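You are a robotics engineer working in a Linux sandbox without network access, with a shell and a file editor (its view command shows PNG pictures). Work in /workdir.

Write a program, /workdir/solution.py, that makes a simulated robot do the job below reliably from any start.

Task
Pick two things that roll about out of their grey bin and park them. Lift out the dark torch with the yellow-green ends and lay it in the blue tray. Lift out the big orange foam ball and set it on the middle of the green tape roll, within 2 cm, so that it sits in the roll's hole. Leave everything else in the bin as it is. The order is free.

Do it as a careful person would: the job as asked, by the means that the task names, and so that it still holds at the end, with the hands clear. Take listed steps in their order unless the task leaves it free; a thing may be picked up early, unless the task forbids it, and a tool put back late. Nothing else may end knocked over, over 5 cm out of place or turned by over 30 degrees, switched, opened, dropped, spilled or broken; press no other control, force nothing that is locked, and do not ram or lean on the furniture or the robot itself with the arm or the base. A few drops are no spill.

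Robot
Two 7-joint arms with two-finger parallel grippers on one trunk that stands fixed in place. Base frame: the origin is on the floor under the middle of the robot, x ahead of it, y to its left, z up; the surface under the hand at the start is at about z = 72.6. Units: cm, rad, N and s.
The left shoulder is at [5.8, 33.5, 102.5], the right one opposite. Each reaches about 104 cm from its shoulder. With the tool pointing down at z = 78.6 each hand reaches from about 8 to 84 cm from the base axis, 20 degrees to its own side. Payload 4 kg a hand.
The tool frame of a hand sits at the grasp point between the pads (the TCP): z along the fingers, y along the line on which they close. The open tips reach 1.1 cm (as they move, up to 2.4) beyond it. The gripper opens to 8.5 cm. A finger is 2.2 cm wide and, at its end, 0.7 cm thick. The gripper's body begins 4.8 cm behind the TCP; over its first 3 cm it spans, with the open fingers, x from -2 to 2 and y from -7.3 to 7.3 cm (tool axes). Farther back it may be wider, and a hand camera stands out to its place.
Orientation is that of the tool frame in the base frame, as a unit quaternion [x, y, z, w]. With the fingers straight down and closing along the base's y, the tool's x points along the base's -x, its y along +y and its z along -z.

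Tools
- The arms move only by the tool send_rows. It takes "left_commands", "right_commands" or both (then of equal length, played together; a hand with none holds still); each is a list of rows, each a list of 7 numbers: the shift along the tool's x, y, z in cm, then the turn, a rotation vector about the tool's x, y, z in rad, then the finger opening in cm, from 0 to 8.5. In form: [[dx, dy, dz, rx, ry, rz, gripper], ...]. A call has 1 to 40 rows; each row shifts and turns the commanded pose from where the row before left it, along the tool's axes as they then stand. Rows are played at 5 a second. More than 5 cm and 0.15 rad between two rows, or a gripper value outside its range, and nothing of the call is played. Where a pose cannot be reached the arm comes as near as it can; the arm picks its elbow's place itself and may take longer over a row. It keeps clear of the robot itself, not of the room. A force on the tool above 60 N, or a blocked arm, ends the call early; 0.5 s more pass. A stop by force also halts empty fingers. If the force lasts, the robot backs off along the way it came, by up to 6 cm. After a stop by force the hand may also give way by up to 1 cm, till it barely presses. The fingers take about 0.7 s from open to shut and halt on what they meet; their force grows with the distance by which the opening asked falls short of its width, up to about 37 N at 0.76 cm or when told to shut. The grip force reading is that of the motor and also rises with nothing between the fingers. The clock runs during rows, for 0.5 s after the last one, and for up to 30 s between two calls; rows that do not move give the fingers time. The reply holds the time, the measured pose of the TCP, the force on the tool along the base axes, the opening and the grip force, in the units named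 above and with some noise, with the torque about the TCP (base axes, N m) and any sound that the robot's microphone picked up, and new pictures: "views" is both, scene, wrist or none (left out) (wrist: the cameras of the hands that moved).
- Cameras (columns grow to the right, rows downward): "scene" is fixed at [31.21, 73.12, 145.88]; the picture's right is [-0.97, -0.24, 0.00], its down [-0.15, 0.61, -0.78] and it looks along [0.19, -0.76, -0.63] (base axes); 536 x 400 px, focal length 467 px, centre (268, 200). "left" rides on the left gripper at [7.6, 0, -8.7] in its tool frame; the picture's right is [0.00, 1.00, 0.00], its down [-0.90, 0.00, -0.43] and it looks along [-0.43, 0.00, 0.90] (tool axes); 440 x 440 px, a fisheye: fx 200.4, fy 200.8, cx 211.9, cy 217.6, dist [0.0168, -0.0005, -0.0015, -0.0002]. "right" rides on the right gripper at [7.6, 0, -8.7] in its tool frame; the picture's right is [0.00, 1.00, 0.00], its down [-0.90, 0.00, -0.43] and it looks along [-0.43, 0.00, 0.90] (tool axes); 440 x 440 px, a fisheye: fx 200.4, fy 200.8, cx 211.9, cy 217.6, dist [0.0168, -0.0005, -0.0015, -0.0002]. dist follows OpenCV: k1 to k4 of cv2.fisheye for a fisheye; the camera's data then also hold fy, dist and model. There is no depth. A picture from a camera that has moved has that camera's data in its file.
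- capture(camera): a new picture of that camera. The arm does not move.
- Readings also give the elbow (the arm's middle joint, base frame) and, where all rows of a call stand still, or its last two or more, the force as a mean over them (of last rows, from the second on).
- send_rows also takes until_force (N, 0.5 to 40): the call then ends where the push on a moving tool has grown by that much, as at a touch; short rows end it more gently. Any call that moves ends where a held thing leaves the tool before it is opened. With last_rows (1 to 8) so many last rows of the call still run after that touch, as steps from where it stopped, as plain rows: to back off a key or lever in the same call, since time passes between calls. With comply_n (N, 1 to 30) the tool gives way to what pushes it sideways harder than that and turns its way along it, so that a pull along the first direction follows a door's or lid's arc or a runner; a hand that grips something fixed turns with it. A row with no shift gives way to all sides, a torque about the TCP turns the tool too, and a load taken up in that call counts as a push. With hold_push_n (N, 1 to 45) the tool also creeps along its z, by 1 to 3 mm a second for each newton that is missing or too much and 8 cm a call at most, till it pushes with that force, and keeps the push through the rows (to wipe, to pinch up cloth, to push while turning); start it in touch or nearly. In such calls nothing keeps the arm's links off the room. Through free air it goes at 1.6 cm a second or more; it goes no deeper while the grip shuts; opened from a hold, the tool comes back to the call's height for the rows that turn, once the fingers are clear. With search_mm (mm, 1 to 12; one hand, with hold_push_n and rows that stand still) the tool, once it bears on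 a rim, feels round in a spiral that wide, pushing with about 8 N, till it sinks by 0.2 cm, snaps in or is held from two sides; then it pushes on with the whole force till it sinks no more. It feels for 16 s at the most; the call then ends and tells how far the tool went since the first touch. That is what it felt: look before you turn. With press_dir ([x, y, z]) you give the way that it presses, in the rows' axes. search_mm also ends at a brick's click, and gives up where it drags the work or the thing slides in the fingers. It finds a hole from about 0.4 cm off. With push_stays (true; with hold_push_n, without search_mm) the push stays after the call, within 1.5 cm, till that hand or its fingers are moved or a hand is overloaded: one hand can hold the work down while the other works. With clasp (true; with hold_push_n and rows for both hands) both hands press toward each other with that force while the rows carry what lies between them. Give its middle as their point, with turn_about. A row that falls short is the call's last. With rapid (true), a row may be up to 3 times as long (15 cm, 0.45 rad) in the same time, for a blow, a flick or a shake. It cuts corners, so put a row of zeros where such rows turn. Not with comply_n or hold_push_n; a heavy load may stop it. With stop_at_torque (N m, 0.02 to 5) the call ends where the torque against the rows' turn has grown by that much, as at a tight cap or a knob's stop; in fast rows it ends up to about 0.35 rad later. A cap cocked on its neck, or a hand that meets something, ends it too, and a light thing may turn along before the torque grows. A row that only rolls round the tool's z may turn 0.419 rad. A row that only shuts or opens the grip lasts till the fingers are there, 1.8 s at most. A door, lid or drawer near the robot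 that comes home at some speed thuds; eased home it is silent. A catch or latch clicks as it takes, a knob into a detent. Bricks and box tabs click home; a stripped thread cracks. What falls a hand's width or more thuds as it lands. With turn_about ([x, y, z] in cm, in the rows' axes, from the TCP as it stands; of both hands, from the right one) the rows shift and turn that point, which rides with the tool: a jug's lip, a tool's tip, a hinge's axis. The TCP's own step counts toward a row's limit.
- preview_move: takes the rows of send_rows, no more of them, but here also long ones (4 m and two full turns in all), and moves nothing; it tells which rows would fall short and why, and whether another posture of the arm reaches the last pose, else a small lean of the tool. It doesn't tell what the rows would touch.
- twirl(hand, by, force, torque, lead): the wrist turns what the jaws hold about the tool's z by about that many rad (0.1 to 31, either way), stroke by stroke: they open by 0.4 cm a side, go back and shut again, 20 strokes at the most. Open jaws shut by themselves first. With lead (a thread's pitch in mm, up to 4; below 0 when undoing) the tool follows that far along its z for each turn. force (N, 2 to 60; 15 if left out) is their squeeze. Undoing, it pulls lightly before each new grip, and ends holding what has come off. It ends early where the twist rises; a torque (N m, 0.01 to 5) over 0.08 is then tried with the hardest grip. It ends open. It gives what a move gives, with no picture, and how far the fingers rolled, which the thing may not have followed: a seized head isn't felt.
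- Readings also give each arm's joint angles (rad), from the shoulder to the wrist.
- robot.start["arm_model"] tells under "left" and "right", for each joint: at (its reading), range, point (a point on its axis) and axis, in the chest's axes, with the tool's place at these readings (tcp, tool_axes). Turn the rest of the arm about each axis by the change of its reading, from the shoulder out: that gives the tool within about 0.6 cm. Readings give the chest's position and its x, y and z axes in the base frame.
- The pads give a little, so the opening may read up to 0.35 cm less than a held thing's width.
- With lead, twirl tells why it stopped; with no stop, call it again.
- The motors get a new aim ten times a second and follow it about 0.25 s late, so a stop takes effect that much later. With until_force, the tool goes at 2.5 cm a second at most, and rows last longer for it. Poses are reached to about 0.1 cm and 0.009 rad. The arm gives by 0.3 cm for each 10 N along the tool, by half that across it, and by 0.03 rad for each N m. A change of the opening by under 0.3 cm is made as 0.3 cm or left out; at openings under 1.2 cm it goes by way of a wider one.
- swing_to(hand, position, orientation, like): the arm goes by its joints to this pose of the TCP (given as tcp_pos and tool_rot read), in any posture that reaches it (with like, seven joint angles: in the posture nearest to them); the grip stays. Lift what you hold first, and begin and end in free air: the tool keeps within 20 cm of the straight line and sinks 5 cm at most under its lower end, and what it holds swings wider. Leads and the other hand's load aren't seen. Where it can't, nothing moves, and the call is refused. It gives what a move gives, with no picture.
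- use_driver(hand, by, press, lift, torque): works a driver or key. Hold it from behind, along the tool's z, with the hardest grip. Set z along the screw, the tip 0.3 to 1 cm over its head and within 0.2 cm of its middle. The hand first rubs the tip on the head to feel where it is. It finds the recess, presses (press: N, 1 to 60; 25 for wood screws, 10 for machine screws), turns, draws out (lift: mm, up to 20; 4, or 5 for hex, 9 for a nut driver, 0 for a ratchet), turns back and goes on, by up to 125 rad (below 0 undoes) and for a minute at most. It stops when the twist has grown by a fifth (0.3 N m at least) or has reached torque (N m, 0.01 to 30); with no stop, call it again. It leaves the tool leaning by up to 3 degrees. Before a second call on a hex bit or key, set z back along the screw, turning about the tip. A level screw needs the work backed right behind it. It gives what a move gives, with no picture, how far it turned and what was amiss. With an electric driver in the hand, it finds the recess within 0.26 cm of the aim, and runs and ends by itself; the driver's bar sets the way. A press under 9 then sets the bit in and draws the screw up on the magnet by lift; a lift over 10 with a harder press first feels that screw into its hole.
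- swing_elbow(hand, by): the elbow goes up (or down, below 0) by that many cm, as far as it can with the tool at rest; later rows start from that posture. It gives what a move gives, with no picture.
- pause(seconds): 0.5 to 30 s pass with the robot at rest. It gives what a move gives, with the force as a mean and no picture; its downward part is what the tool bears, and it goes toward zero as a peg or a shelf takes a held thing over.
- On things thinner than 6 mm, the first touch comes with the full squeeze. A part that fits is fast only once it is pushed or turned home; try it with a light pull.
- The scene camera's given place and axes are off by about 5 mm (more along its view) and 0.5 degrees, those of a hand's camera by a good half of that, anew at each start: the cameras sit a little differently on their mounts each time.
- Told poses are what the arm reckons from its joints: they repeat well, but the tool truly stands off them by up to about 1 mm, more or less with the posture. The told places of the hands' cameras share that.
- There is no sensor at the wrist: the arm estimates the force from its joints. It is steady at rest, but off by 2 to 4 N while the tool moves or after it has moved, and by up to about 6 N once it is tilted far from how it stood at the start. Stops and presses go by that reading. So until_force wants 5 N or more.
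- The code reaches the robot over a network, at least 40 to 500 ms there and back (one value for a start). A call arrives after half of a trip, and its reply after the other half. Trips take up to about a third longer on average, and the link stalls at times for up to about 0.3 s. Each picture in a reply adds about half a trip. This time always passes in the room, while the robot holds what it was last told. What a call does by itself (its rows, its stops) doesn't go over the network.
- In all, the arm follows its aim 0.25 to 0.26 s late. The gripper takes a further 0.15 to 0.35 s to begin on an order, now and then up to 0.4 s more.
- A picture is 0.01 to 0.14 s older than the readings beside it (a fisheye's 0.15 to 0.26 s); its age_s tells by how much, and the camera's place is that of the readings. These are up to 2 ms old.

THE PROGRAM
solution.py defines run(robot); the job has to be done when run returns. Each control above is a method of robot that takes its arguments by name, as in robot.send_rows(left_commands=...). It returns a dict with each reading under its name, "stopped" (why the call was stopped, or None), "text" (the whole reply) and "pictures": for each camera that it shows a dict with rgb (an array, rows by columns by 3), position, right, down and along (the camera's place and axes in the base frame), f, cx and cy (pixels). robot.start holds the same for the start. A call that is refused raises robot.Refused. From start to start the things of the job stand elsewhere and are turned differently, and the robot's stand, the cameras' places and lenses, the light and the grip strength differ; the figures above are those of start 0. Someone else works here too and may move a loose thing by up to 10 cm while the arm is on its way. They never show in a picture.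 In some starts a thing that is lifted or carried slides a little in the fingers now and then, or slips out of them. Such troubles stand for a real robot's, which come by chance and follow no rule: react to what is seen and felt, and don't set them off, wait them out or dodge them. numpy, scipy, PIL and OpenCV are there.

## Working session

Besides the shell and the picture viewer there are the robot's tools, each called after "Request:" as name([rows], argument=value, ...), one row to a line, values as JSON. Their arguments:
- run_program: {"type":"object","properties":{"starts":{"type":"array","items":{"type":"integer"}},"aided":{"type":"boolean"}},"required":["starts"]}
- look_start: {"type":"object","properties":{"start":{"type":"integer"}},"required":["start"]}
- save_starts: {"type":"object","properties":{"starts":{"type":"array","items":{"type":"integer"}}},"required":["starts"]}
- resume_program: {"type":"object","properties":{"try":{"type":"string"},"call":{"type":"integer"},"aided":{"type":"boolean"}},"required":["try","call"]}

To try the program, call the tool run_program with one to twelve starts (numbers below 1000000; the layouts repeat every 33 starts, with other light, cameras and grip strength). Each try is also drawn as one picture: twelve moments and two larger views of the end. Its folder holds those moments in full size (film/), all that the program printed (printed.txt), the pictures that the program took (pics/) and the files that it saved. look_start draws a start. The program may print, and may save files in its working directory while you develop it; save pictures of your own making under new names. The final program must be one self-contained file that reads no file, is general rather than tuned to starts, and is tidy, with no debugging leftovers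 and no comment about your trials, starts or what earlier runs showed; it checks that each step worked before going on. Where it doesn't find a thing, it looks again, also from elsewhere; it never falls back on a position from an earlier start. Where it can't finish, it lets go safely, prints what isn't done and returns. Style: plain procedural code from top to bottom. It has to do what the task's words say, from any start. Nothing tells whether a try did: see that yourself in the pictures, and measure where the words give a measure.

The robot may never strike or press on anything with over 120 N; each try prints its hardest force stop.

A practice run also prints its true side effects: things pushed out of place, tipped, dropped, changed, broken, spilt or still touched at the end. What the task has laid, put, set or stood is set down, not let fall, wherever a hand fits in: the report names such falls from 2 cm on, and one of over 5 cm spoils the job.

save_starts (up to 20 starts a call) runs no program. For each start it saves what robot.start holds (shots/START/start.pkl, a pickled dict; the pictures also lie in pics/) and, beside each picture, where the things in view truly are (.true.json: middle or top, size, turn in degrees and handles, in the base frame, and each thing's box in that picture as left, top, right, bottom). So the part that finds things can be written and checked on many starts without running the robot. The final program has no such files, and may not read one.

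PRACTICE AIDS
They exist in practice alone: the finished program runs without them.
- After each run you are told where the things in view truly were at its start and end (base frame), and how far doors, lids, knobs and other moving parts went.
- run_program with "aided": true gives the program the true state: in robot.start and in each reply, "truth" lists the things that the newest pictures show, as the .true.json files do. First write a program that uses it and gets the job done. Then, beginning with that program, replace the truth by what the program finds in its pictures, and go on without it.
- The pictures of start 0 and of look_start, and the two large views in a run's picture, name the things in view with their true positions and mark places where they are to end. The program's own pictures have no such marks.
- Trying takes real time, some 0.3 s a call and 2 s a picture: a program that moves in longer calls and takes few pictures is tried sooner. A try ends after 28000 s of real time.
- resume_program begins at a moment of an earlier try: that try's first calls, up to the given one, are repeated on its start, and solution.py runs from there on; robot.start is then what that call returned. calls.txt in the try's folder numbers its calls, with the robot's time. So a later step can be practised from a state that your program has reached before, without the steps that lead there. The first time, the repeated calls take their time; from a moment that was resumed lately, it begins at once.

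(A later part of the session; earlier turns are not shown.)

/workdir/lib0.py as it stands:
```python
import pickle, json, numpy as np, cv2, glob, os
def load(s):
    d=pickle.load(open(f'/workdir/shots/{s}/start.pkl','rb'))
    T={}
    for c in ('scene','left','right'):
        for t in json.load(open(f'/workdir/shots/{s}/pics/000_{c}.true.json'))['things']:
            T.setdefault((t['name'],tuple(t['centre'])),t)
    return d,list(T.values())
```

```bash
cd /workdir; cat >> lib0.py <<'E'
def ray(p,u,v):
    u=np.asarray(u,float);v=np.asarray(v,float)
    x=(u-p['cx'])/p['f'];y=(v-p['cy'])/p.get('fy',p['f'])
    if p.get('model')=='fisheye':
        rd=np.hypot(x,y)+1e-12;th=rd.copy();k=p['dist']
        for _ in range(8): th=rd/(1+k[0]*th**2+k[1]*th**4+k[2]*th**6+k[3]*th**8)
        c=np.stack([x/rd*np.sin(th),y/rd*np.sin(th),np.cos(th)],-1)
    else:
        c=np.stack([x,y,np.ones_like(x)],-1);c/=np.linalg.norm(c,axis=-1,keepdims=True)
    return c@np.array([p['right'],p['down'],p['along']])
def proj(p,P):
    c=(np.asarray(P,float)-p['position'])@np.array([p['right'],p['down'],p['along']]).T
    if p.get('model')=='fisheye':
        r=np.hypot(c[...,0],c[...,1])+1e-12;th=np.arctan2(r,c[...,2]);k=p['dist']
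        s=th*(1+k[0]*th**2+k[1]*th**4+k[2]*th**6+k[3]*th**8)/r
    else: s=1/c[...,2]
    return np.stack([p['cx']+p['f']*c[...,0]*s,p['cy']+p.get('fy',p['f'])*c[...,1]*s],-1)
def onz(p,u,v,z):
    d=ray(p,u,v);return p['position']+d*((z-p['position'][2])/d[...,2])[...,None]
def tri(L):
    A=0;b=0
    for o,d in L:
        M=np.eye(3)-np.outer(d,d);A=A+M;b=b+M@o
    x=np.linalg.solve(A,b)
    return x.round(2),[round(float(np.linalg.norm(np.cross(x-o,d))),2) for o,d in L]
E
python3 -c "
from lib0 import *
P={s:load(s)[0]['pictures']['scene'] for s in (4,8,10,11,12,16,17)}
R=lambda s,u,v:(P[s]['position'],ray(P[s],u,v))
for u,v in ((612,640),(1057,889),(178,968)): print(onz(P[4],u/3-.33,v/3-.33,73))
print(tri([R(4,199.7,158.7),R(10,137,172),R(12,222,135),R(17,161,168),R(8,219,260),R(11,201,260)]))
print(tri([R(4,402,256.7),R(10,349,153),R(12,322,285),R(17,392,166),R(8,344,145),R(11,356,123)]))
print(onz(P[10],410,368,86),onz(P[12],17,190,86))
# gripper close-ups, with a grid in the tool's x-z plane
out=[]
for s,h in ((0,'left'),(3,'right'),(16,'left'),(13,'left')):
    d=load(s)[0];p=d['pictures']['scene'];t=np.array(d[h+'_tcp_pos'])
    c=proj(p,t+[0,0,12]).astype(int);K=6
    M=np.array([[K,0,-K*(c[0]-70)+ (K-1)/2],[0,K,-K*(c[1]-90)+(K-1)/2]],float)
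    im=cv2.warpAffine(cv2.convertScaleAbs(p['rgb'],alpha=1.9)[...,::-1].copy(),M,(140*K,180*K),flags=cv2.INTER_CUBIC)
    for x in range(-10,13,2):
        for z in range(-2,28,2):
            q=M@np.append(proj(p,t+[-x,0,z]),1);cv2.circle(im,(int(q[0]),int(q[1])),3 if (x%10==0 or z%10==0) else 2,(0,0,255) if (x%10==0 or z%10==0) else (0,255,0),-1)
    out.append(im)
cv2.imwrite('/tmp/g.png',np.hstack(out[:2]))
"
```

```text
[ 49.00025909 -21.03528213  73.        ]
[49.55781921 22.07489395 73.        ]
[ 90.69066266 -21.3377835   73.        ]
(array([ 44.26, -26.12,  84.48]), [0.64, 0.81, 0.32, 0.72, 2.07, 0.51])
(array([44.11, 28.52, 84.28]), [0.19, 1.21, 0.41, 0.9, 1.52, 1.17])
[97.06140401 28.53435599 86.        ] [ 96.20605734 -24.67014977  86.        ]
```

View /tmp/g.png

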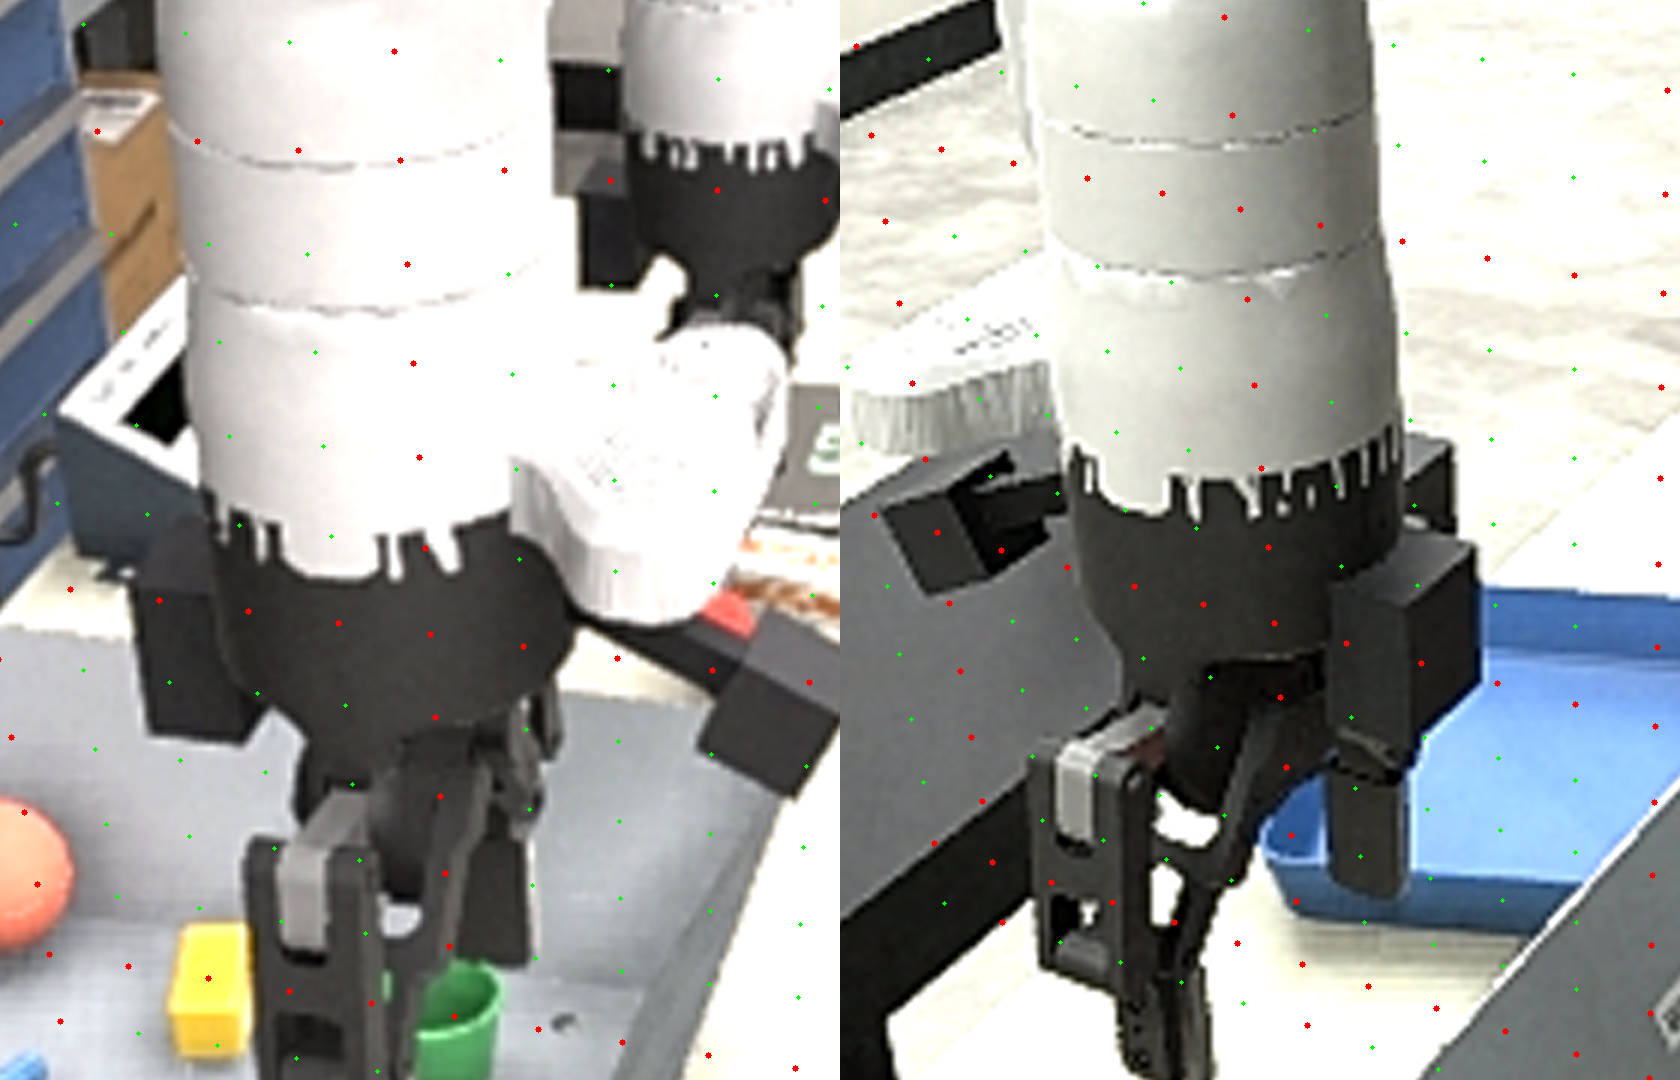

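```bash
cd /workdir; cat > solution.py <<'E'
import numpy as np, pickle
from scipy.spatial.transform import Rotation as Rot
S={}
def pose(h):
    return np.array(S['r'][h+'_tcp_pos']),Rot.from_quat(S['r'][h+'_tool_rot']).as_matrix()
def down(yaw):
    return Rot.from_euler('z',yaw).as_matrix()@np.diag([1.,-1,-1])
def rows(p,R,way,g):
    out=[]
    for q,Q in way:
        rv=Rot.from_matrix(R.T@Q).as_rotvec()
        n=max(1,int(np.ceil(max(np.linalg.norm(q-p)/3.5,np.linalg.norm(rv)/0.14))))
        d=(q-p)/n
        for i in range(n):
            out.append([*(R.T@d),*(rv/n),g]);R=R@Rot.from_rotvec(rv/n).as_matrix()
        p=q
    return [[float(x) for x in r] for r in out]
def go(robot,h,way,g=8.5,**k):
    way=[(np.array(q,float),Q) for q,Q in way]
    rr=rows(*pose(h),way,g)
    pv=robot.preview_move(**{h+'_commands':rr[:40]})
    print('PV',{a:b for a,b in pv.items() if a!='pictures'})
    for i in range(0,len(rr),40):
        S['r']=robot.send_rows(**{h+'_commands':rr[i:i+40]},**k)
    r=S['r'];p,R=pose(h)
    print(h,len(rr),r['t'],r['stopped'],p-way[-1][0],Rot.from_matrix(R.T@way[-1][1]).as_rotvec().round(3),r[h+'_joint angles'],r[h+'_force'],r[h+'_elbow'])
def snap(robot,c):
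    r=robot.capture(camera=c)
    S['n']=S.get('n',0)+1
    pickle.dump(r,open(f'cap{S["n"]:02d}.pkl','wb'))
    return r
def run(robot):
    S['r']=robot.start
    T={t['name']:t for t in robot.start['truth']}
    for h,s in (('left',1),('right',-1)):
        q7=S['r'][h+'_joint angles'][6]
        p,R=pose(h)
        go(robot,h,[([52,s*24,106],down(np.sign(q7)*-np.pi/2)),([62,s*20,106],down(0))])
        print(S['r']['text'])
        r=snap(robot,h)
    print(r.keys(),r['text'])
    t=np.array(T['torch']['centre'])
    go(robot,'left',[(t+[-7,-1,14],down(0))]);snap(robot,'left');snap(robot,'scene')
    go(robot,'left',[(t+[0,-1,14],down(0))]);snap(robot,'left')
    go(robot,'left',[(t+[0,-1,14],down(0))],g=5.5);snap(robot,'left')
    go(robot,'left',[([50,25,106],down(0)),([30,40,100],down(0))]);snap(robot,'left')
    b=np.array(T['big foam ball']['centre'])
    Q=Rot.from_euler('y',-0.62).as_matrix()@down(0)
    go(robot,'right',[(b-Q[:,2]*14,Q)]);snap(robot,'right');snap(robot,'scene')
    go(robot,'right',[([50,-20,106],down(0)),([25,-20,95],down(0))]);snap(robot,'right')
    go(robot,'right',[([22,-20,80],down(0))]);snap(robot,'right')
E
```

```text
(no output)
```

Request:
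run_program(starts=[9], aided=true)

```text
start 9: the program ran to its end; ended at 24 s after 29 calls; force stops 0; side effects: none; picture: runs/003_start9/film.png
truly, at the start (base frame, cm): torch middle [70.7, 23.0, 75.3], turned -4.0 degrees; sorting tray middle [34.3, 18.8, 74.0], turned 70.0 degrees; big foam ball middle [92.0, -11.8, 76.3], turned -141.0 degrees; insulating tape middle [42.6, -10.7, 72.9], turned 119.0 degrees; stacking cup middle [62.0, -8.0, 75.1], turned -90.0 degrees; pill bottle lid middle [58.3, 14.5, 77.7], turned 110.0 degrees; toy block middle [58.4, 23.2, 74.5], turned -62.0 degrees; pill bottle middle [58.3, 14.5, 75.5], turned 110.0 degrees; long toy block middle [72.5, -9.5, 74.5], turned -75.0 degrees; sleeved eraser middle [66.5, 3.5, 73.6], turned -40.0 degrees; marker cap middle [78.9, -2.2, 73.9], turned 158.0 degrees; long toy block middle [58.0, -44.0, 73.5], turned -65.0 degrees; marker middle [80.9, 2.5, 73.7], turned 158.0 degrees
truly, at the end (base frame, cm): torch middle [70.7, 23.0, 75.3], turned -4.0 degrees; sorting tray middle [34.3, 18.8, 74.0], turned 70.0 degrees; big foam ball middle [92.0, -11.8, 76.3], turned -141.0 degrees; insulating tape middle [42.6, -10.7, 72.9], turned 119.0 degrees; stacking cup middle [62.0, -8.0, 75.1], turned -90.0 degrees; long toy block middle [72.5, -9.5, 74.5], turned -75.0 degrees; long toy block middle [58.0, -44.0, 73.5], turned -65.0 degrees; toy block middle [58.4, 23.2, 74.5], turned -62.0 degrees; sleeved eraser middle [66.5, 3.5, 73.6], turned -40.0 degrees; pill bottle lid middle [58.3, 14.5, 77.7], turned 110.0 degrees; clip box middle [55.5, -52.2, 73.3], turned -10.0 degrees; marker cap middle [78.9, -2.2, 73.9], turned 158.0 degrees
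truly, parts that move: torch button slides from 0 (shut) to 2 (open) mm: -0 at the start, -0 to -0 on the way, -0 at the end; tape measure tab slides from 0 (shut) to 110 (open) mm: -0 at the start, -0 to -0 on the way, -0 at the end; peg jaw turns from 0 (shut) to 22 (open) degrees: -0 at the start, -0 to -0 on the way, -0 at the end
2.048e+00] [-0.326, 1.14, -1.986, 1.318, 1.213, 2.047, 3.063] [0.7, 1.3, 0.8] [41.51, -46.5, 120.6]
PV {'stopped': None, 'text': 'right hand would fall short: row 1, 2, 3, 4, 5, 6, 7, 8, 9, 10, 11, 12, 13, 14, 15 (row 1: joint 6, 7 at its end (1 is at the shoulder); short by 1.6 cm and 0.087 rad; no clear posture reaches the last pose from here; it does with the tool turned by [-0.262, 0.0, 0.0] rad about the base axes)', 'right hand would fall short': 'row 1, 2, 3, 4, 5, 6, 7, 8, 9, 10, 11, 12, 13, 14, 15 (row 1: joint 6, 7 at its end (1 is at the shoulder); short by 1.6 cm and 0.087 rad; no clear posture reaches the last pose from here; it does with the tool turned by [-0.262, 0.0, 0.0] rad about the base axes)', 'truth': [{'name': 'torch', 'centre': [70.7, 23.0, 75.3], 'size': [17.0, 5.2, 5.5], 'yaw': -4.0, 'tilt': 18, 'foot_top_z': [71.5, 79.1]}, {'name': 'sorting tray', 'centre': [34.3, 18.8, 74.0], 'size': [20.0, 25.0, 4.0], 'yaw': 70.0, 'tilt': 0, 'foot_top_z': [72.0, 76.0]}, {'name': 'big foam ball', 'centre': [92.0, -11.8, 76.3], 'size': [6.6, 6.6, 6.6], 'yaw': -141.0, 'tilt': 0, 'foot_top_z': [73.0, 79.6]}, {'name': 'insulating tape', 'centre': [42.6, -10.7, 72.9], 'size': [6.2, 6.2, 1.9], 'yaw': 119.0, 'tilt': 0, 'foot_top_z': [72.0, 73.9]}, {'name': 'stacking cup', 'centre': [62.0, -8.0, 75.1], 'size': [5.4, 5.1, 4.2], 'yaw': -90.0, 'tilt': 0, 'foot_top_z': [73.0, 77.2]}, {'name': 'long toy block', 'centre': [72.5, -9.5, 74.5],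 'size': [6.0, 3.0, 3.0], 'yaw': -75.0, 'tilt': 0, 'foot_top_z': [73.0, 76.0]}, {'name': 'long toy block', 'centre': [58.0, -44.0, 73.5], 'size': [6.0, 3.0, 3.0], 'yaw': -65.0, 'tilt': 0, 'foot_top_z': [72.0, 75.0]}, {'name': 'toy block', 'centre': [58.4, 23.2, 74.5], 'size': [3.6, 4.4, 3.0], 'yaw': -62.0, 'tilt': 0, 'foot_top_z': [73.0, 76.0]}, {'name': 'sleeved eraser', 'centre': [66.5, 3.5, 73.6], 'size': [6.0, 2.3, 1.2], 'yaw': -40.0, 'tilt': 0, 'foot_top_z': [73.0, 74.2]}, {'name': 'pill bottle lid', 'centre': [58.3, 14.5, 77.7], 'size': [3.2, 3.2, 1.2], 'yaw': 110.0, 'tilt': 0, 'foot_top_z': [77.1, 78.3]}, {'name': 'clip box', 'centre': [55.5, -52.2, 73.3], 'size': [7.0, 4.5, 2.6], 'yaw': -10.0, 'tilt': 0, 'foot_top_z': [72.0, 74.6]}, {'name': 'marker cap', 'centre': [78.9, -2.2, 73.9], 'size': [1.5, 1.8, 3.9], 'yaw': 158.0, 'tilt': 90, 'foot_top_z': [72.8, 75.0]}]}
right 15 23.5 None [29.21 -0.8  23.99] [-0.01  -0.007 -2.003] [-0.33, 1.159, -2.012, 1.372, 1.22, 2.051, 3.06] [-0.5, 1.1, 2.4] [41.79, -46.77, 119.89]
```

```bash
cd /workdir; ls runs/003_start9 runs/003_start9/pics | head -60; sed -e "s/'truth'.*//" runs/003_start9/printed.txt | cut -c1-420; cat runs/003_start9/calls.txt | cut -c1-200 | head -12
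```

```text
runs/003_start9:
calls.txt
cap01.pkl
cap02.pkl
cap03.pkl
cap04.pkl
cap05.pkl
cap06.pkl
cap07.pkl
cap08.pkl
cap09.pkl
cap10.pkl
cap11.pkl
film
film.png
pics
printed.txt
solution.py

runs/003_start9/pics:
000_left.json
000_left.png
000_right.json
000_right.png
000_scene.json
000_scene.png
004_left.json
004_left.png
007_right.json
007_right.png
011_left.json
011_left.png
012_scene.json
012_scene.png
015_left.json
015_left.png
018_left.json
018_left.png
022_left.json
022_left.png
025_right.json
025_right.png
026_scene.json
026_scene.png
029_right.json
029_right.png
032_right.json
032_right.png
PV {'stopped': None, 'text': 'every row is in reach', 'every row is in reach': '', 
left 24 5.6 None [-0.02 -0.05  0.02] [-0.002  0.004 -0.002] [0.202, 0.674, -0.061, 0.848, 0.04, 1.623, -0.248] [1.1, -1.9, -1.0] [31.81, 28.29, 135.4]
t: 5.6
left_tcp_pos: [61.98, 19.95, 106.02]
left_tool_rot: [1.0, -0.001, -0.002, -0.001]
left_force: [1.1, -1.9, -1.0]
left_moment: [0.23, 0.17, 0.26]
left_width: 8.53
left_finger_force: 0.1
left_joint angles: [0.202, 0.674, -0.061, 0.848, 0.04, 1.623, -0.248]
left_elbow: [31.81, 28.29, 135.4]
right_tcp_pos: [52.4, -14.25, 102.15]
right_tool_rot: [0.0, 1.0, 0.002, 0.0]
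right_force: [-0.9, 0.9, 0.0]
right_moment: [-0.1, -0.16, 0.02]
right_width: 8.53
right_finger_force: 0.0
right_joint angles: [-0.014, 0.571, -0.698, 1.293, 0.358, 1.401, 2.478]
right_elbow: [28.29, -34.0, 138.11]
left joints allow a turn about the tool's z of: [3.665, -3.142]
chest position: [0.0, 0.01, 102.48]
chest axes: [[1.0, 0.0, 0.0], [0.0, 1.0, 0.0], [0.0, 0.0, 1.0]]
PV {'stopped': None, 'text': 'right hand would fall short: row 9, 10, 11, 12, 13, 14, 15, 16, 17, 18, 19, 20, 21, 22, 23, 24 (row 9: joint 6, 7 at its end (1 is at the shoulder); short by 0.6 cm and 0.087 rad; another posture of the arm reaches the last pose)', 'right hand would fall short': 'row 9, 10, 11, 12, 13, 14, 15, 16, 17, 18, 19, 20, 21, 22, 23, 24 (row 9: joint 6, 7 at its end (1 is at the shoulder); short 
right 24 9.0 None [-9.88 -1.05 -1.28] [-2.000e-03 -2.000e-03 -2.055e+00] [-0.326, 1.138, -1.988, 1.314, 1.213, 2.051, 3.06] [0.2, -0.7, 0.9] [41.51, -46.5, 120.6]
t: 9.0
left_tcp_pos: [61.97, 19.98, 105.99]
left_tool_rot: [1.0, -0.002, -0.001, -0.002]
left_force: [1.4, -1.6, -0.8]
left_moment: [0.24, 0.31, 0.29]
left_width: 8.53
left_finger_force: 0.1
left_joint angles: [0.202, 0.674, -0.061, 0.852, 0.04, 1.621, -0.244]
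left_elbow: [31.81, 28.29, 135.4]
right_tcp_pos: [52.12, -21.05, 104.72]
right_tool_rot: [-0.517, 0.856, -0.001, 0.001]
right_force: [0.2, -0.7, 0.9]
right_moment: [0.06, -0.02, 0.11]
right_width: 8.53
right_finger_force: 0.1
right_joint angles: [-0.326, 1.138, -1.988, 1.314, 1.213, 2.051, 3.06]
right_elbow: [41.51, -46.5, 120.6]
right hand out of reach, approached as far as the arm can: row 9 (row 9: joint 6, 7 at its end (1 is at the shoulder); short by 0.6 cm and 0.087 rad)
right joints allow a turn about the tool's z of: [6.283, 0.0]
chest position: [0.0, 0.01, 102.48]
chest axes: [[1.0, 0.0, 0.0], [0.0, 1.0, 0.0], [0.0, 0.0, 1.0]]
dict_keys(['stopped', 'text', 'taken', 
PV {'stopped': None, 'text': 'every row is in reach', 'every row is in reach': '', 
left 5 11.1 None [ 0.04 -0.02 -0.01] [ 0.    -0.002  0.004] [0.159, 0.787, -0.056, 1.178, 0.042, 1.176, -0.218] [2.2, -0.7, -0.5] [35.49, 28.79, 132.2]
PV {'stopped': None, 'text': 'every row is in reach', 'every row is in reach': '', 
left 2 12.9 None [-0.02 -0.02  0.01] [0.    0.    0.006] [0.152, 0.974, -0.044, 0.787, 0.037, 1.381, -0.188] [1.5, -0.4, -1.7] [40.51, 28.3, 126.1]
PV {'stopped': None, 'text': 'every row is in reach', 'every row is in reach': '', 
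left 1 14.8 None [0.01 0.   0.02] [ 0.006 -0.002 -0.006] [0.147, 0.972, -0.049, 0.791, 0.035, 1.377, -0.176] [2.4, -0.1, -1.7] [40.5, 28.41, 126.21]
PV {'stopped': None, 'text': 'every row is in reach', 'every row is in reach': '', 
left 16 19.2 None [-0.04  0.    0.11] [0.002 0.    0.004] [-0.173, -0.087, 0.108, 2.096, 0.009, 1.133, 0.274] [2.0, -2.0, -2.9] [2.4, 32.91, 144.39]
PV {'stopped': None, 'text': 'right hand would fall short: row 1, 2, 3, 4, 5, 6, 7, 8, 9, 10, 11, 12, 13, 14, 15, 16 (row 1: joint 6, 7 at its end (1 is at the shoulder); short by 2.2 cm and 0.122 rad; another posture of the arm reaches the last pose)', 'right hand would fall short': 'row 1, 2, 3, 4, 5, 6, 7, 8, 9, 10, 11, 12, 13, 14, 15, 16 (row 1: joint 6, 7 at its end (1 is at the shoulder); short by 2.2 cm and 0.
right 16 20.5 None [-31.70550775  -9.14        16.93570161] [ 0.629  0.384 -1.972] [-0.326, 1.14, -1.986, 1.316, 1.215, 2.047, 3.067] [-0.1, 1.4, 1.9] [41.51, -46.5, 120.6]
PV {'stopped': None, 'text': 'right hand would fall short: row 1, 2, 3, 4, 5, 6, 7, 8, 9, 10, 11, 12, 13, 14, 15, 20, 21, 22, 23 (row 1: joint 6, 7 at its end (1 is at the shoulder); short by 0.1 cm and 0.122 rad; another posture of the arm reaches the last pose)', 'right hand would fall short': 'row 1, 2, 3, 4, 5, 6, 7, 8, 9, 10, 11, 12, 13, 14, 15, 20, 21, 22, 23 (row 1: joint 6, 7 at its end (1 is at the shoulder)
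right 23 22.1 None [27.05 -0.87  9.63] [-2.000e-03 -0.000e+00 -2.048e+00] [-0.326, 1.14, -1.986, 1.318, 1.213, 2.047, 3.063] [0.7, 1.3, 0.8] [41.51, -46.5, 120.6]
PV {'stopped': None, 'text': 'right hand would fall short: row 1, 2, 3, 4, 5, 6, 7, 8, 9, 10, 11, 12, 13, 14, 15 (row 1: joint 6, 7 at its end (1 is at the shoulder); short by 1.6 cm and 0.087 rad; no clear posture reaches the last pose from here; it does with the tool turned by [-0.262, 0.0, 0.0] rad about the base axes)', 'right hand would fall short': 'row 1, 2, 3, 4, 5, 6, 7, 8, 9, 10, 11, 12, 13, 14, 15 (row 1: 
right 15 23.5 None [29.21 -0.8  23.99] [-0.01  -0.007 -2.003] [-0.33, 1.159, -2.012, 1.372, 1.22, 2.051, 3.06] [-0.5, 1.1, 2.4] [41.79, -46.77, 119.89]
1 0.1 s preview_move
2 5.6 s send_rows
3 5.8 s capture
4 6.1 s preview_move
5 9.0 s send_rows
6 9.1 s capture
7 9.4 s preview_move
8 11.1 s send_rows
9 11.3 s capture
10 11.5 s capture
11 11.8 s preview_move
12 12.9 s send_rows
```

```bash
cd /workdir/runs/003_start9/pics; python3 -c "
import cv2,numpy as np
L=[cv2.resize(cv2.imread(f),None,fx=1.8,fy=1.8,interpolation=cv2.INTER_CUBIC) for f in ('004_left.png','011_left.png','018_left.png','022_left.png')]
cv2.imwrite('/tmp/a.png',np.vstack([np.hstack(L[:2]),np.hstack(L[2:])]))
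"; python3 -c "
import pickle
r=pickle.load(open('../cap01.pkl','rb'));print(list(r.keys()),r['text'],r['taken'])"
```

```text
['stopped', 'text', 'taken', 'truth', 'pictures'] taken 
```

View /tmp/a.png

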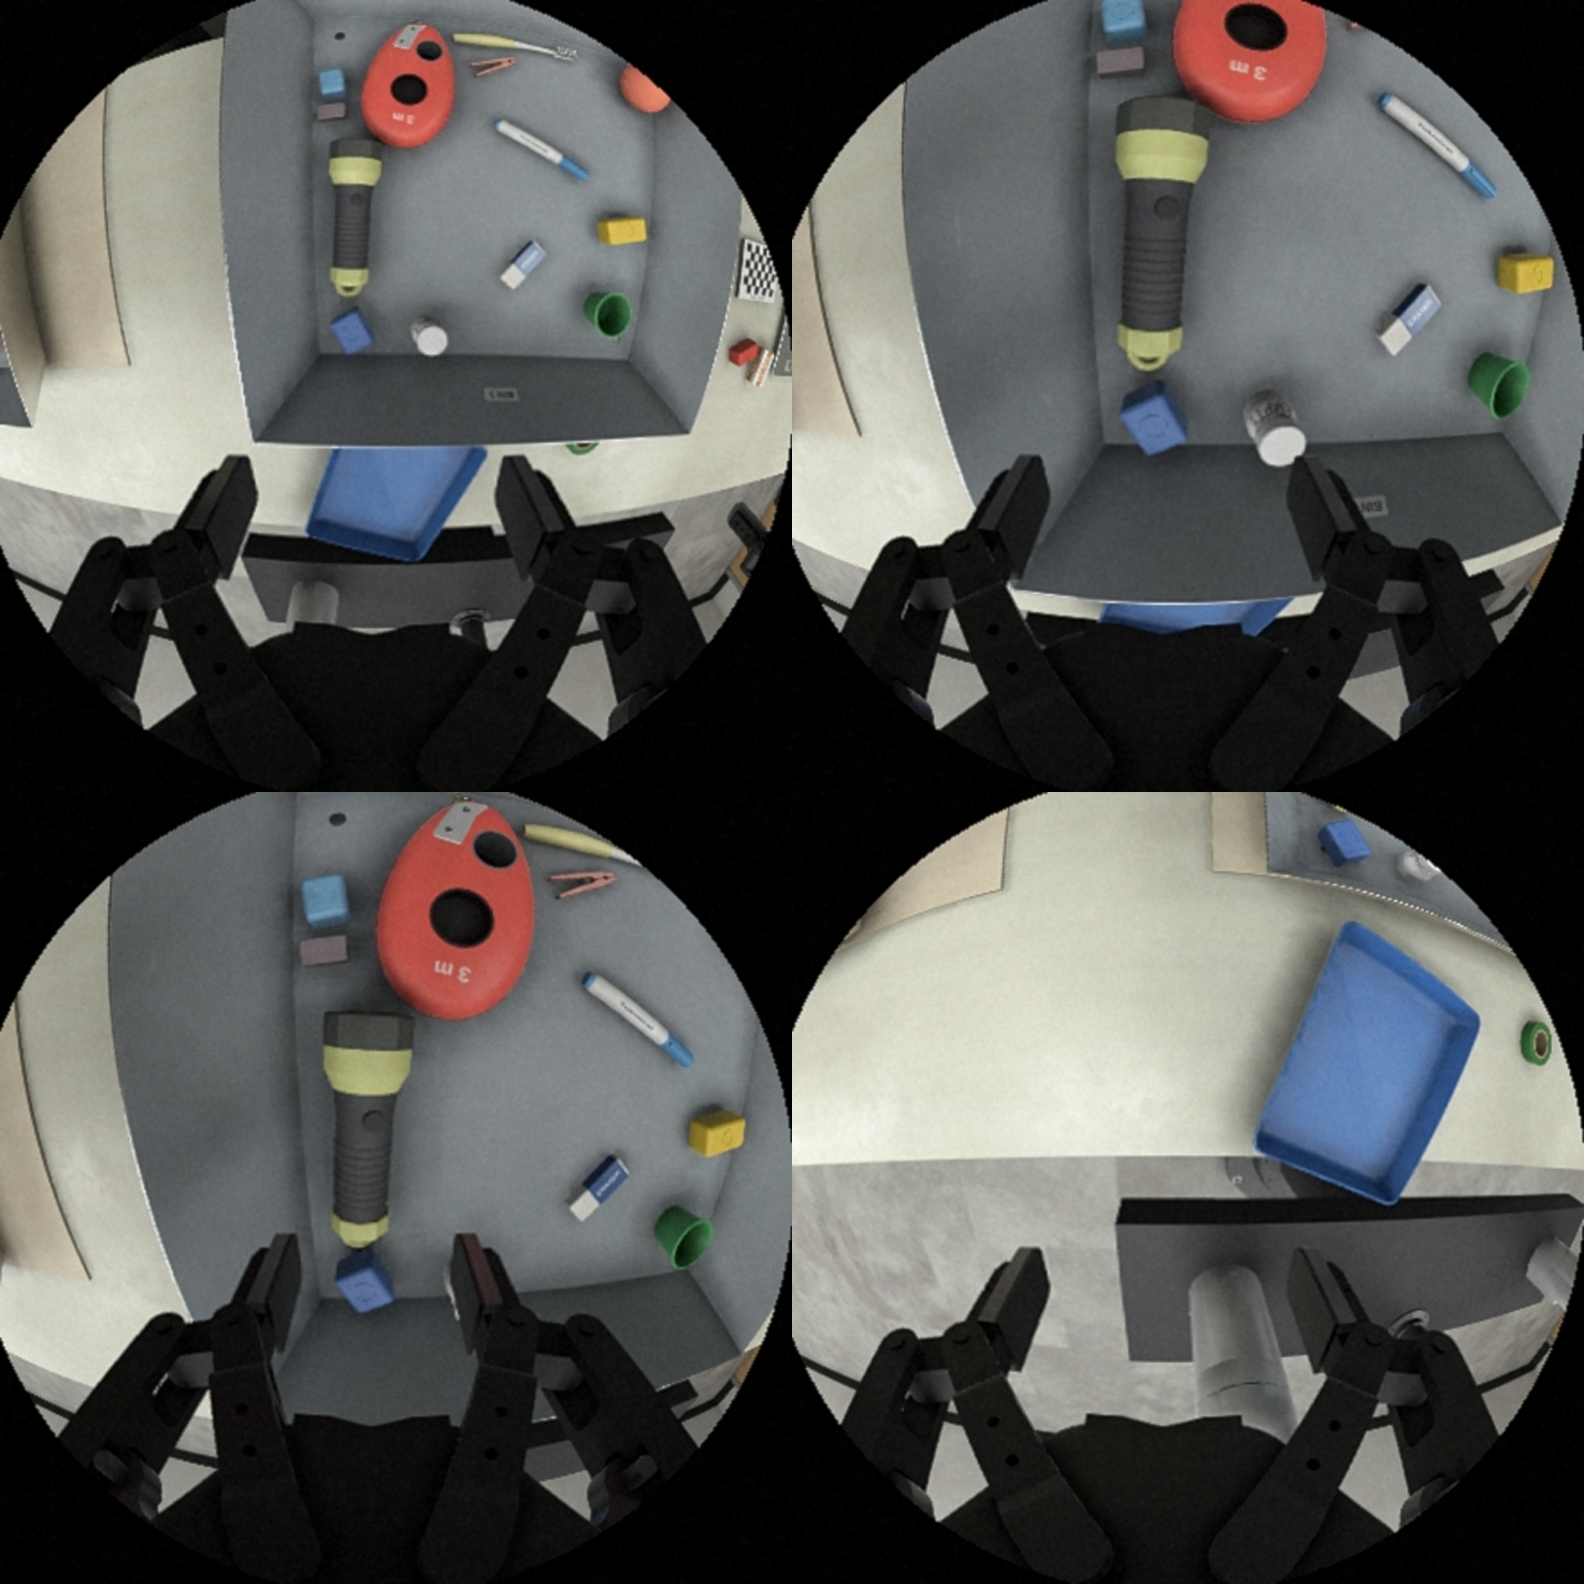

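```bash
cd /workdir; cat > meas.py <<'E'
from lib0 import *
cap=lambda n,c:pickle.load(open(f'runs/003_start9/cap{n:02d}.pkl','rb'))['pictures'][c]
def rect(p,o,ex,ey,w,h,K=40):
    a,b=np.meshgrid(np.arange(-w*K,w*K)/K,np.arange(-h*K,h*K)/K)
    uv=proj(p,np.array(o)+a[...,None]*np.array(ex)+b[...,None]*np.array(ey)).astype('f4')
    im=cv2.remap(p['rgb'][...,::-1].copy(),uv[...,0],uv[...,1],cv2.INTER_CUBIC)
    for i in range(-w,w):
        for j in range(-h,h): cv2.circle(im,((i+w)*K,(j+h)*K),2,(0,0,255) if i%5==0 or j%5==0 else (255,255,255),-1)
    return im
y=np.radians(-4);ex=[np.cos(y),np.sin(y),.05];ey=[np.sin(y),-np.cos(y),0]
A=[rect(cap(n,'left'),[70.7,23,75.3],ex,ey,11,4) for n in (1,3,5)]
p=load(0)[0]['pictures']['right'];p2=load(7)[0]['pictures']['right']
B=[rect(p,[42.6,-9.7,73.9],[1,0,0],[0,-1,0],4,4),rect(p2,[47.5,-24.6,73.9],[1,0,0],[0,-1,0],4,4),rect(load(3)[0]['pictures']['right'],[41.1,-26,73.9],[1,0,0],[0,-1,0],4,4)]
cv2.imwrite('/tmp/a.png',np.hstack([np.vstack(A),np.vstack(B)]))
p=cap(1,'left');q=cap(3,'left');r=cap(6,'left');s=cap(7,'left')
f=lambda p,u,v:(p['position'],ray(p,u/1.8-.22,v/1.8-.22))
print(tri([f(p,254,443),f(q,1017-792,592)]), tri([f(p,692,432),f(q,1562-792,523)]))
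for u,v in ((318,354),(632,359),(318,17)): print(onz(p,u/1.8-.22,v/1.8-.22,73))
for u,v in ((254,443),(692,432),(226,20),(222,200),(742,210)): print(onz(p,u/1.8-.22,v/1.8-.22,85))
for u,v in ((10,1170),(200,1166),(440,1158)): print('table edge',onz(s,u/1.8-.22,(v-792)/1.8-.22,72))
E
python3 meas.py
```

```text
(array([49.04, 33.25, 84.5 ]), [0.16, 0.16]) (array([ 48.62, -21.8 ,  83.97]), [0.09, 0.09])
[54.65728271 27.91092842 73.        ]
[ 54.69181831 -16.13114066  73.        ]
[96.85633564 27.22351869 73.        ]
[49.42993776 33.18141201 85.        ]
[ 49.41178517 -20.41420563  85.        ]
[90.47993869 33.25133472 85.        ]
[72.883517   33.21661065 85.        ]
[ 77.76623957 -20.36536097  85.        ]
table edge [ 22.35308996 103.62543722  72.        ]
table edge [22.21047898 61.68109588 72.        ]
table edge [23.08222377 33.46091333 72.        ]
```

View /tmp/a.png

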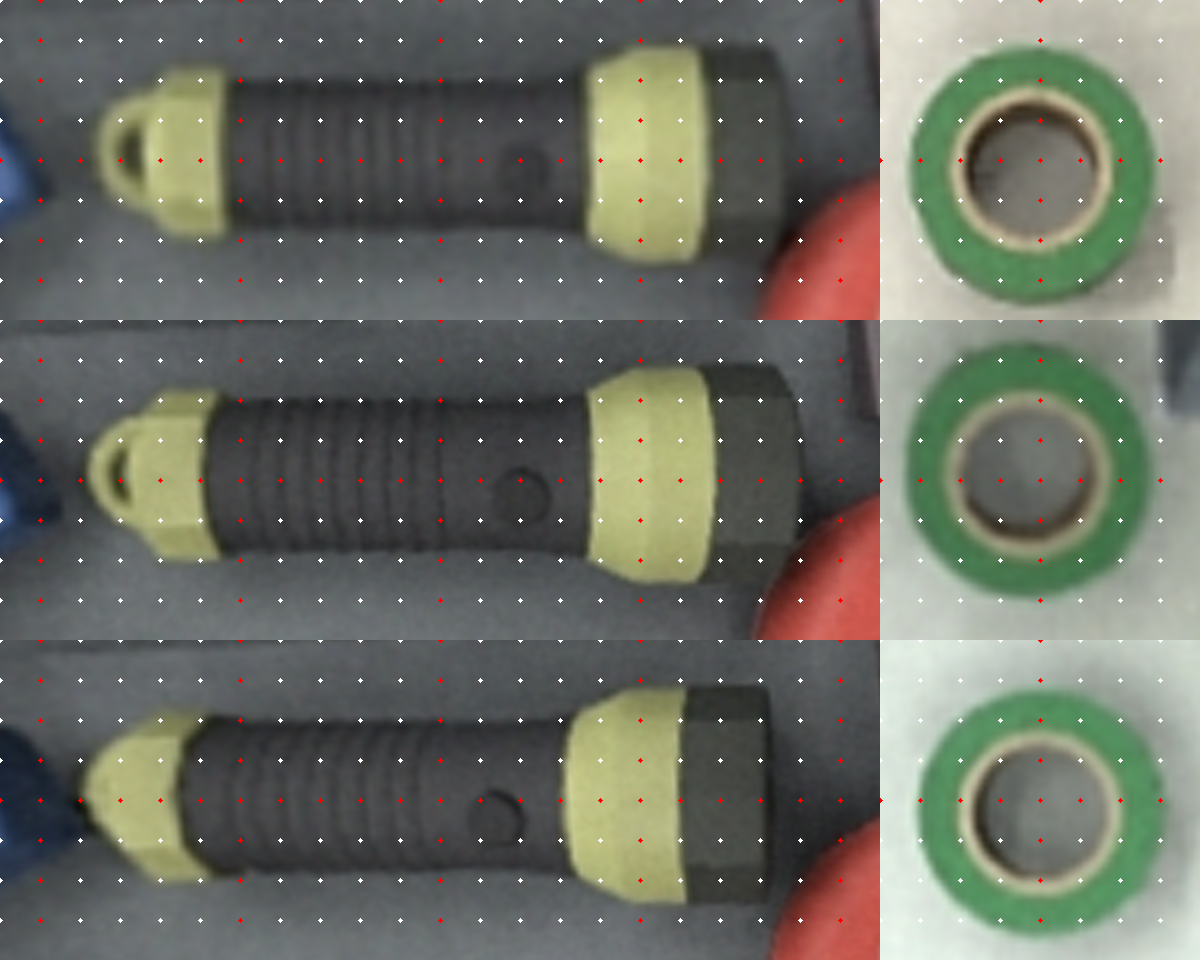

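```bash
cd /workdir; cat > col.py <<'E'
from lib0 import *
import collections
st=collections.defaultdict(list)
def wb(rgb):
    f=cv2.GaussianBlur(rgb,(0,0),.7).astype('f4')
    mx=f.max(2);mn=f.min(2)
    ok=(mn>45)&(mx<245)&(mx-mn<.3*mx)
    g=np.median(f[ok]/f[ok].mean(1,keepdims=True),0)
    return f/g,g
gs=[]
for s in range(23):
    d,T=load(s);N={}
    for t in T:
        if t['name']=='long toy block': t['name']='red block' if t['centre'][1]<-35 else 'yellow block'
        N[t['name']]=np.array(t['centre'])
    o=N['torch'];ax=np.array([.997,-.07,.05])
    pts={'ball':(N['big foam ball'],0),'band':(o+ax*5.3,0),'tail':(o-ax*6.3,0),'barrel':(o-ax*1.5,0),'roll':(N['insulating tape']+[0,2.6,1],0),'roll2':(N['insulating tape']+[0,-2.6,1],0),
      'tray':(N['sorting tray']-[0,0,1.6],0),'measure':(o+[11.5,-6,1.4],0),'yellow':(o+[1.8,-32.5,0],0),'cup':(o+[-8.7,-31,0],0),'floor':(o+[0,-12,-2.3],0),'wall':(o+[-19,-10,4],0),'table':(N['insulating tape']+[-1,-7,-1],0),'blueblk':(o+[-12.3,.2,0],0),'brush':(o+[23.5,-13,-1.5],0)}
    for c,p in d['pictures'].items():
        f,g=wb(p['rgb']);gs.append(g)
        for k,(P,_) in pts.items():
            u,v=proj(p,P).round().astype(int)
            if 0<=u<f.shape[1] and 0<=v<f.shape[0] and f[v,u].max()>40:
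                h=cv2.cvtColor((f[v:v+1,u:u+1]/255).astype('f4'),cv2.COLOR_RGB2HSV)[0,0]
                if k in('ball','measure') and h[0]>180:h[0]-=360
                if k in('barrel','floor','wall','table') or h[1]>.22: st[k,c=='scene'].append(h)
np.set_printoptions(precision=2,suppress=True,linewidth=200)
print(np.min(gs,0),np.max(gs,0))
for k in sorted(st):
    a=np.array(st[k]);q=np.percentile(a,[0,10,50,90,100],axis=0)
    print(k,len(a),'H',q[:,0].round(),'S',q[:,1],'V',q[:,2])
E
python3 col.py
```

```text
[0.95 0.99 0.87] [1.13 1.04 1.02]
('ball', False) 36 H [ 8.  9. 10. 11. 15.] S [0.46 0.47 0.49 0.51 0.54] V [0.65 0.78 0.87 0.96 1.01]
('ball', True) 23 H [ 9.  9. 10. 10. 11.] S [0.51 0.52 0.53 0.55 0.56] V [0.51 0.57 0.66 0.74 0.76]
('band', False) 22 H [58. 62. 64. 65. 67.] S [0.22 0.23 0.25 0.26 0.26] V [0.61 0.65 0.72 0.82 0.86]
('band', True) 15 H [61. 62. 64. 66. 67.] S [0.23 0.25 0.29 0.32 0.33] V [0.27 0.46 0.6  0.67 0.7 ]
('barrel', False) 45 H [ 36. 231. 243. 254. 305.] S [0.04 0.05 0.09 0.11 0.13] V [0.22 0.24 0.27 0.32 0.4 ]
('barrel', True) 20 H [218. 224. 239. 262. 274.] S [0.05 0.05 0.08 0.09 0.1 ] V [0.18 0.18 0.21 0.26 0.28]
('blueblk', False) 45 H [219. 220. 221. 222. 222.] S [0.51 0.53 0.55 0.57 0.57] V [0.53 0.58 0.64 0.75 0.8 ]
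('blueblk', True) 23 H [219. 221. 222. 223. 224.] S [0.43 0.44 0.48 0.53 0.6 ] V [0.29 0.43 0.55 0.61 0.66]
('brush', False) 3 H [46. 46. 46. 48. 49.] S [0.23 0.23 0.24 0.27 0.28] V [0.59 0.59 0.61 0.64 0.65]
('brush', True) 8 H [44. 49. 54. 55. 56.] S [0.24 0.24 0.27 0.29 0.3 ] V [0.35 0.41 0.59 0.66 0.68]
('cup', False) 46 H [129. 132. 134. 138. 139.] S [0.46 0.48 0.52 0.59 0.62] V [0.19 0.21 0.24 0.35 0.45]
('cup', True) 14 H [128. 131. 135. 137. 138.] S [0.35 0.38 0.49 0.58 0.62] V [0.16 0.17 0.28 0.39 0.46]
('floor', False) 45 H [216. 219. 222. 225. 325.] S [0.01 0.08 0.12 0.13 0.14] V [0.17 0.49 0.58 0.65 0.67]
('floor', True) 23 H [214. 214. 216. 219. 224.] S [0.07 0.09 0.11 0.12 0.12] V [0.46 0.46 0.49 0.56 0.57]
('measure', False) 36 H [-2.  1.  2.  4.  5.] S [0.38 0.44 0.53 0.58 0.62] V [0.17 0.42 0.76 0.92 1.  ]
('measure', True) 23 H [-1.  1.  2.  3.  4.] S [0.29 0.38 0.5  0.57 0.62] V [0.31 0.66 0.72 0.82 0.89]
('roll', False) 36 H [103. 116. 125. 131. 133.] S [0.22 0.28 0.33 0.4  0.48] V [0.3  0.38 0.46 0.54 0.6 ]
('roll', True) 12 H [ 38.  93. 114. 124. 127.] S [0.23 0.23 0.31 0.43 0.46] V [0.18 0.24 0.36 0.4  0.44]
('roll2', False) 30 H [ 48. 104. 122. 130. 132.] S [0.23 0.24 0.31 0.38 0.44] V [0.37 0.42 0.48 0.55 0.63]
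('roll2', True) 9 H [ 34.  84. 105. 126. 130.] S [0.24 0.25 0.28 0.34 0.37] V [0.18 0.32 0.4  0.45 0.49]
('table', False) 40 H [ 30.  41.  66. 153. 324.] S [0.   0.01 0.02 0.04 0.16] V [0.65 0.68 0.78 0.91 1.  ]
('table', True) 23 H [ 51.  61.  73. 189. 212.] S [0.   0.02 0.04 0.09 0.21] V [0.3  0.46 0.68 0.74 0.77]
('tail', False) 45 H [59. 61. 63. 64. 66.] S [0.26 0.28 0.3  0.36 0.37] V [0.3  0.41 0.56 0.68 0.78]
('tail', True) 17 H [58. 60. 63. 66. 69.] S [0.22 0.26 0.3  0.33 0.39] V [0.29 0.31 0.42 0.55 0.61]
('tray', False) 46 H [216. 217. 218. 219. 220.] S [0.45 0.47 0.51 0.54 0.61] V [0.6  0.64 0.72 0.85 0.9 ]
('tray', True) 20 H [217. 218. 219. 220. 220.] S [0.28 0.47 0.52 0.55 0.56] V [0.54 0.57 0.61 0.66 0.7 ]
('wall', False) 46 H [150. 214. 221. 224. 228.] S [0.   0.08 0.12 0.14 0.15] V [0.27 0.3  0.34 0.4  0.43]
('wall', True) 23 H [201. 205. 212. 218. 219.] S [0.08 0.09 0.11 0.12 0.14] V [0.22 0.23 0.26 0.29 0.32]
('yellow', False) 44 H [46. 47. 48. 48. 55.] S [0.58 0.67 0.7  0.71 0.73] V [0.17 0.7  0.79 0.91 0.98]
('yellow', True) 22 H [46. 46. 47. 48. 48.] S [0.32 0.56 0.62 0.68 0.71] V [0.45 0.51 0.68 0.75 0.81]
```

```bash
cd /workdir; python3 -c "
from lib0 import *
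cap=lambda n,c:pickle.load(open(f'runs/003_start9/cap{n:02d}.pkl','rb'))['pictures'][c]
for p in [load(9)[0]['pictures']['left']]+[cap(n,'left') for n in (1,3,5,6,7)]:
    f=cv2.GaussianBlur(p['rgb'],(0,0),2).astype(float);o=[]
    for P in ([60,50,72],[66,10,73],[76,22.6,78]):
        u,v=proj(p,P).round().astype(int)
        if 0<=u<440 and 0<=v<440: c=f[v,u];o.append((c[1],(c/c[1]).round(2)[[0,2]]))
    print(o)
"
```

```text
[(np.float64(180.0), array([1.  , 0.91])), (np.float64(127.0), array([0.96, 1.02])), (np.float64(181.0), array([0.98, 0.69]))]
[(np.float64(193.0), array([0.99, 0.92])), (np.float64(137.0), array([0.95, 1.01])), (np.float64(192.0), array([0.98, 0.69]))]
[(np.float64(202.0), array([1.  , 0.93])), (np.float64(135.0), array([0.96, 1.02])), (np.float64(186.0), array([0.98, 0.67]))]
[(np.float64(207.0), array([1.  , 0.93])), (np.float64(137.0), array([0.96, 1.01])), (np.float64(182.0), array([0.99, 0.69]))]
[(np.float64(195.0), array([1.  , 0.93])), (np.float64(128.0), array([0.95, 1.02])), (np.float64(171.0), array([0.99, 0.69]))]
[(np.float64(192.0), array([0.99, 0.91])), (np.float64(1.0), array([0., 1.]))]
```

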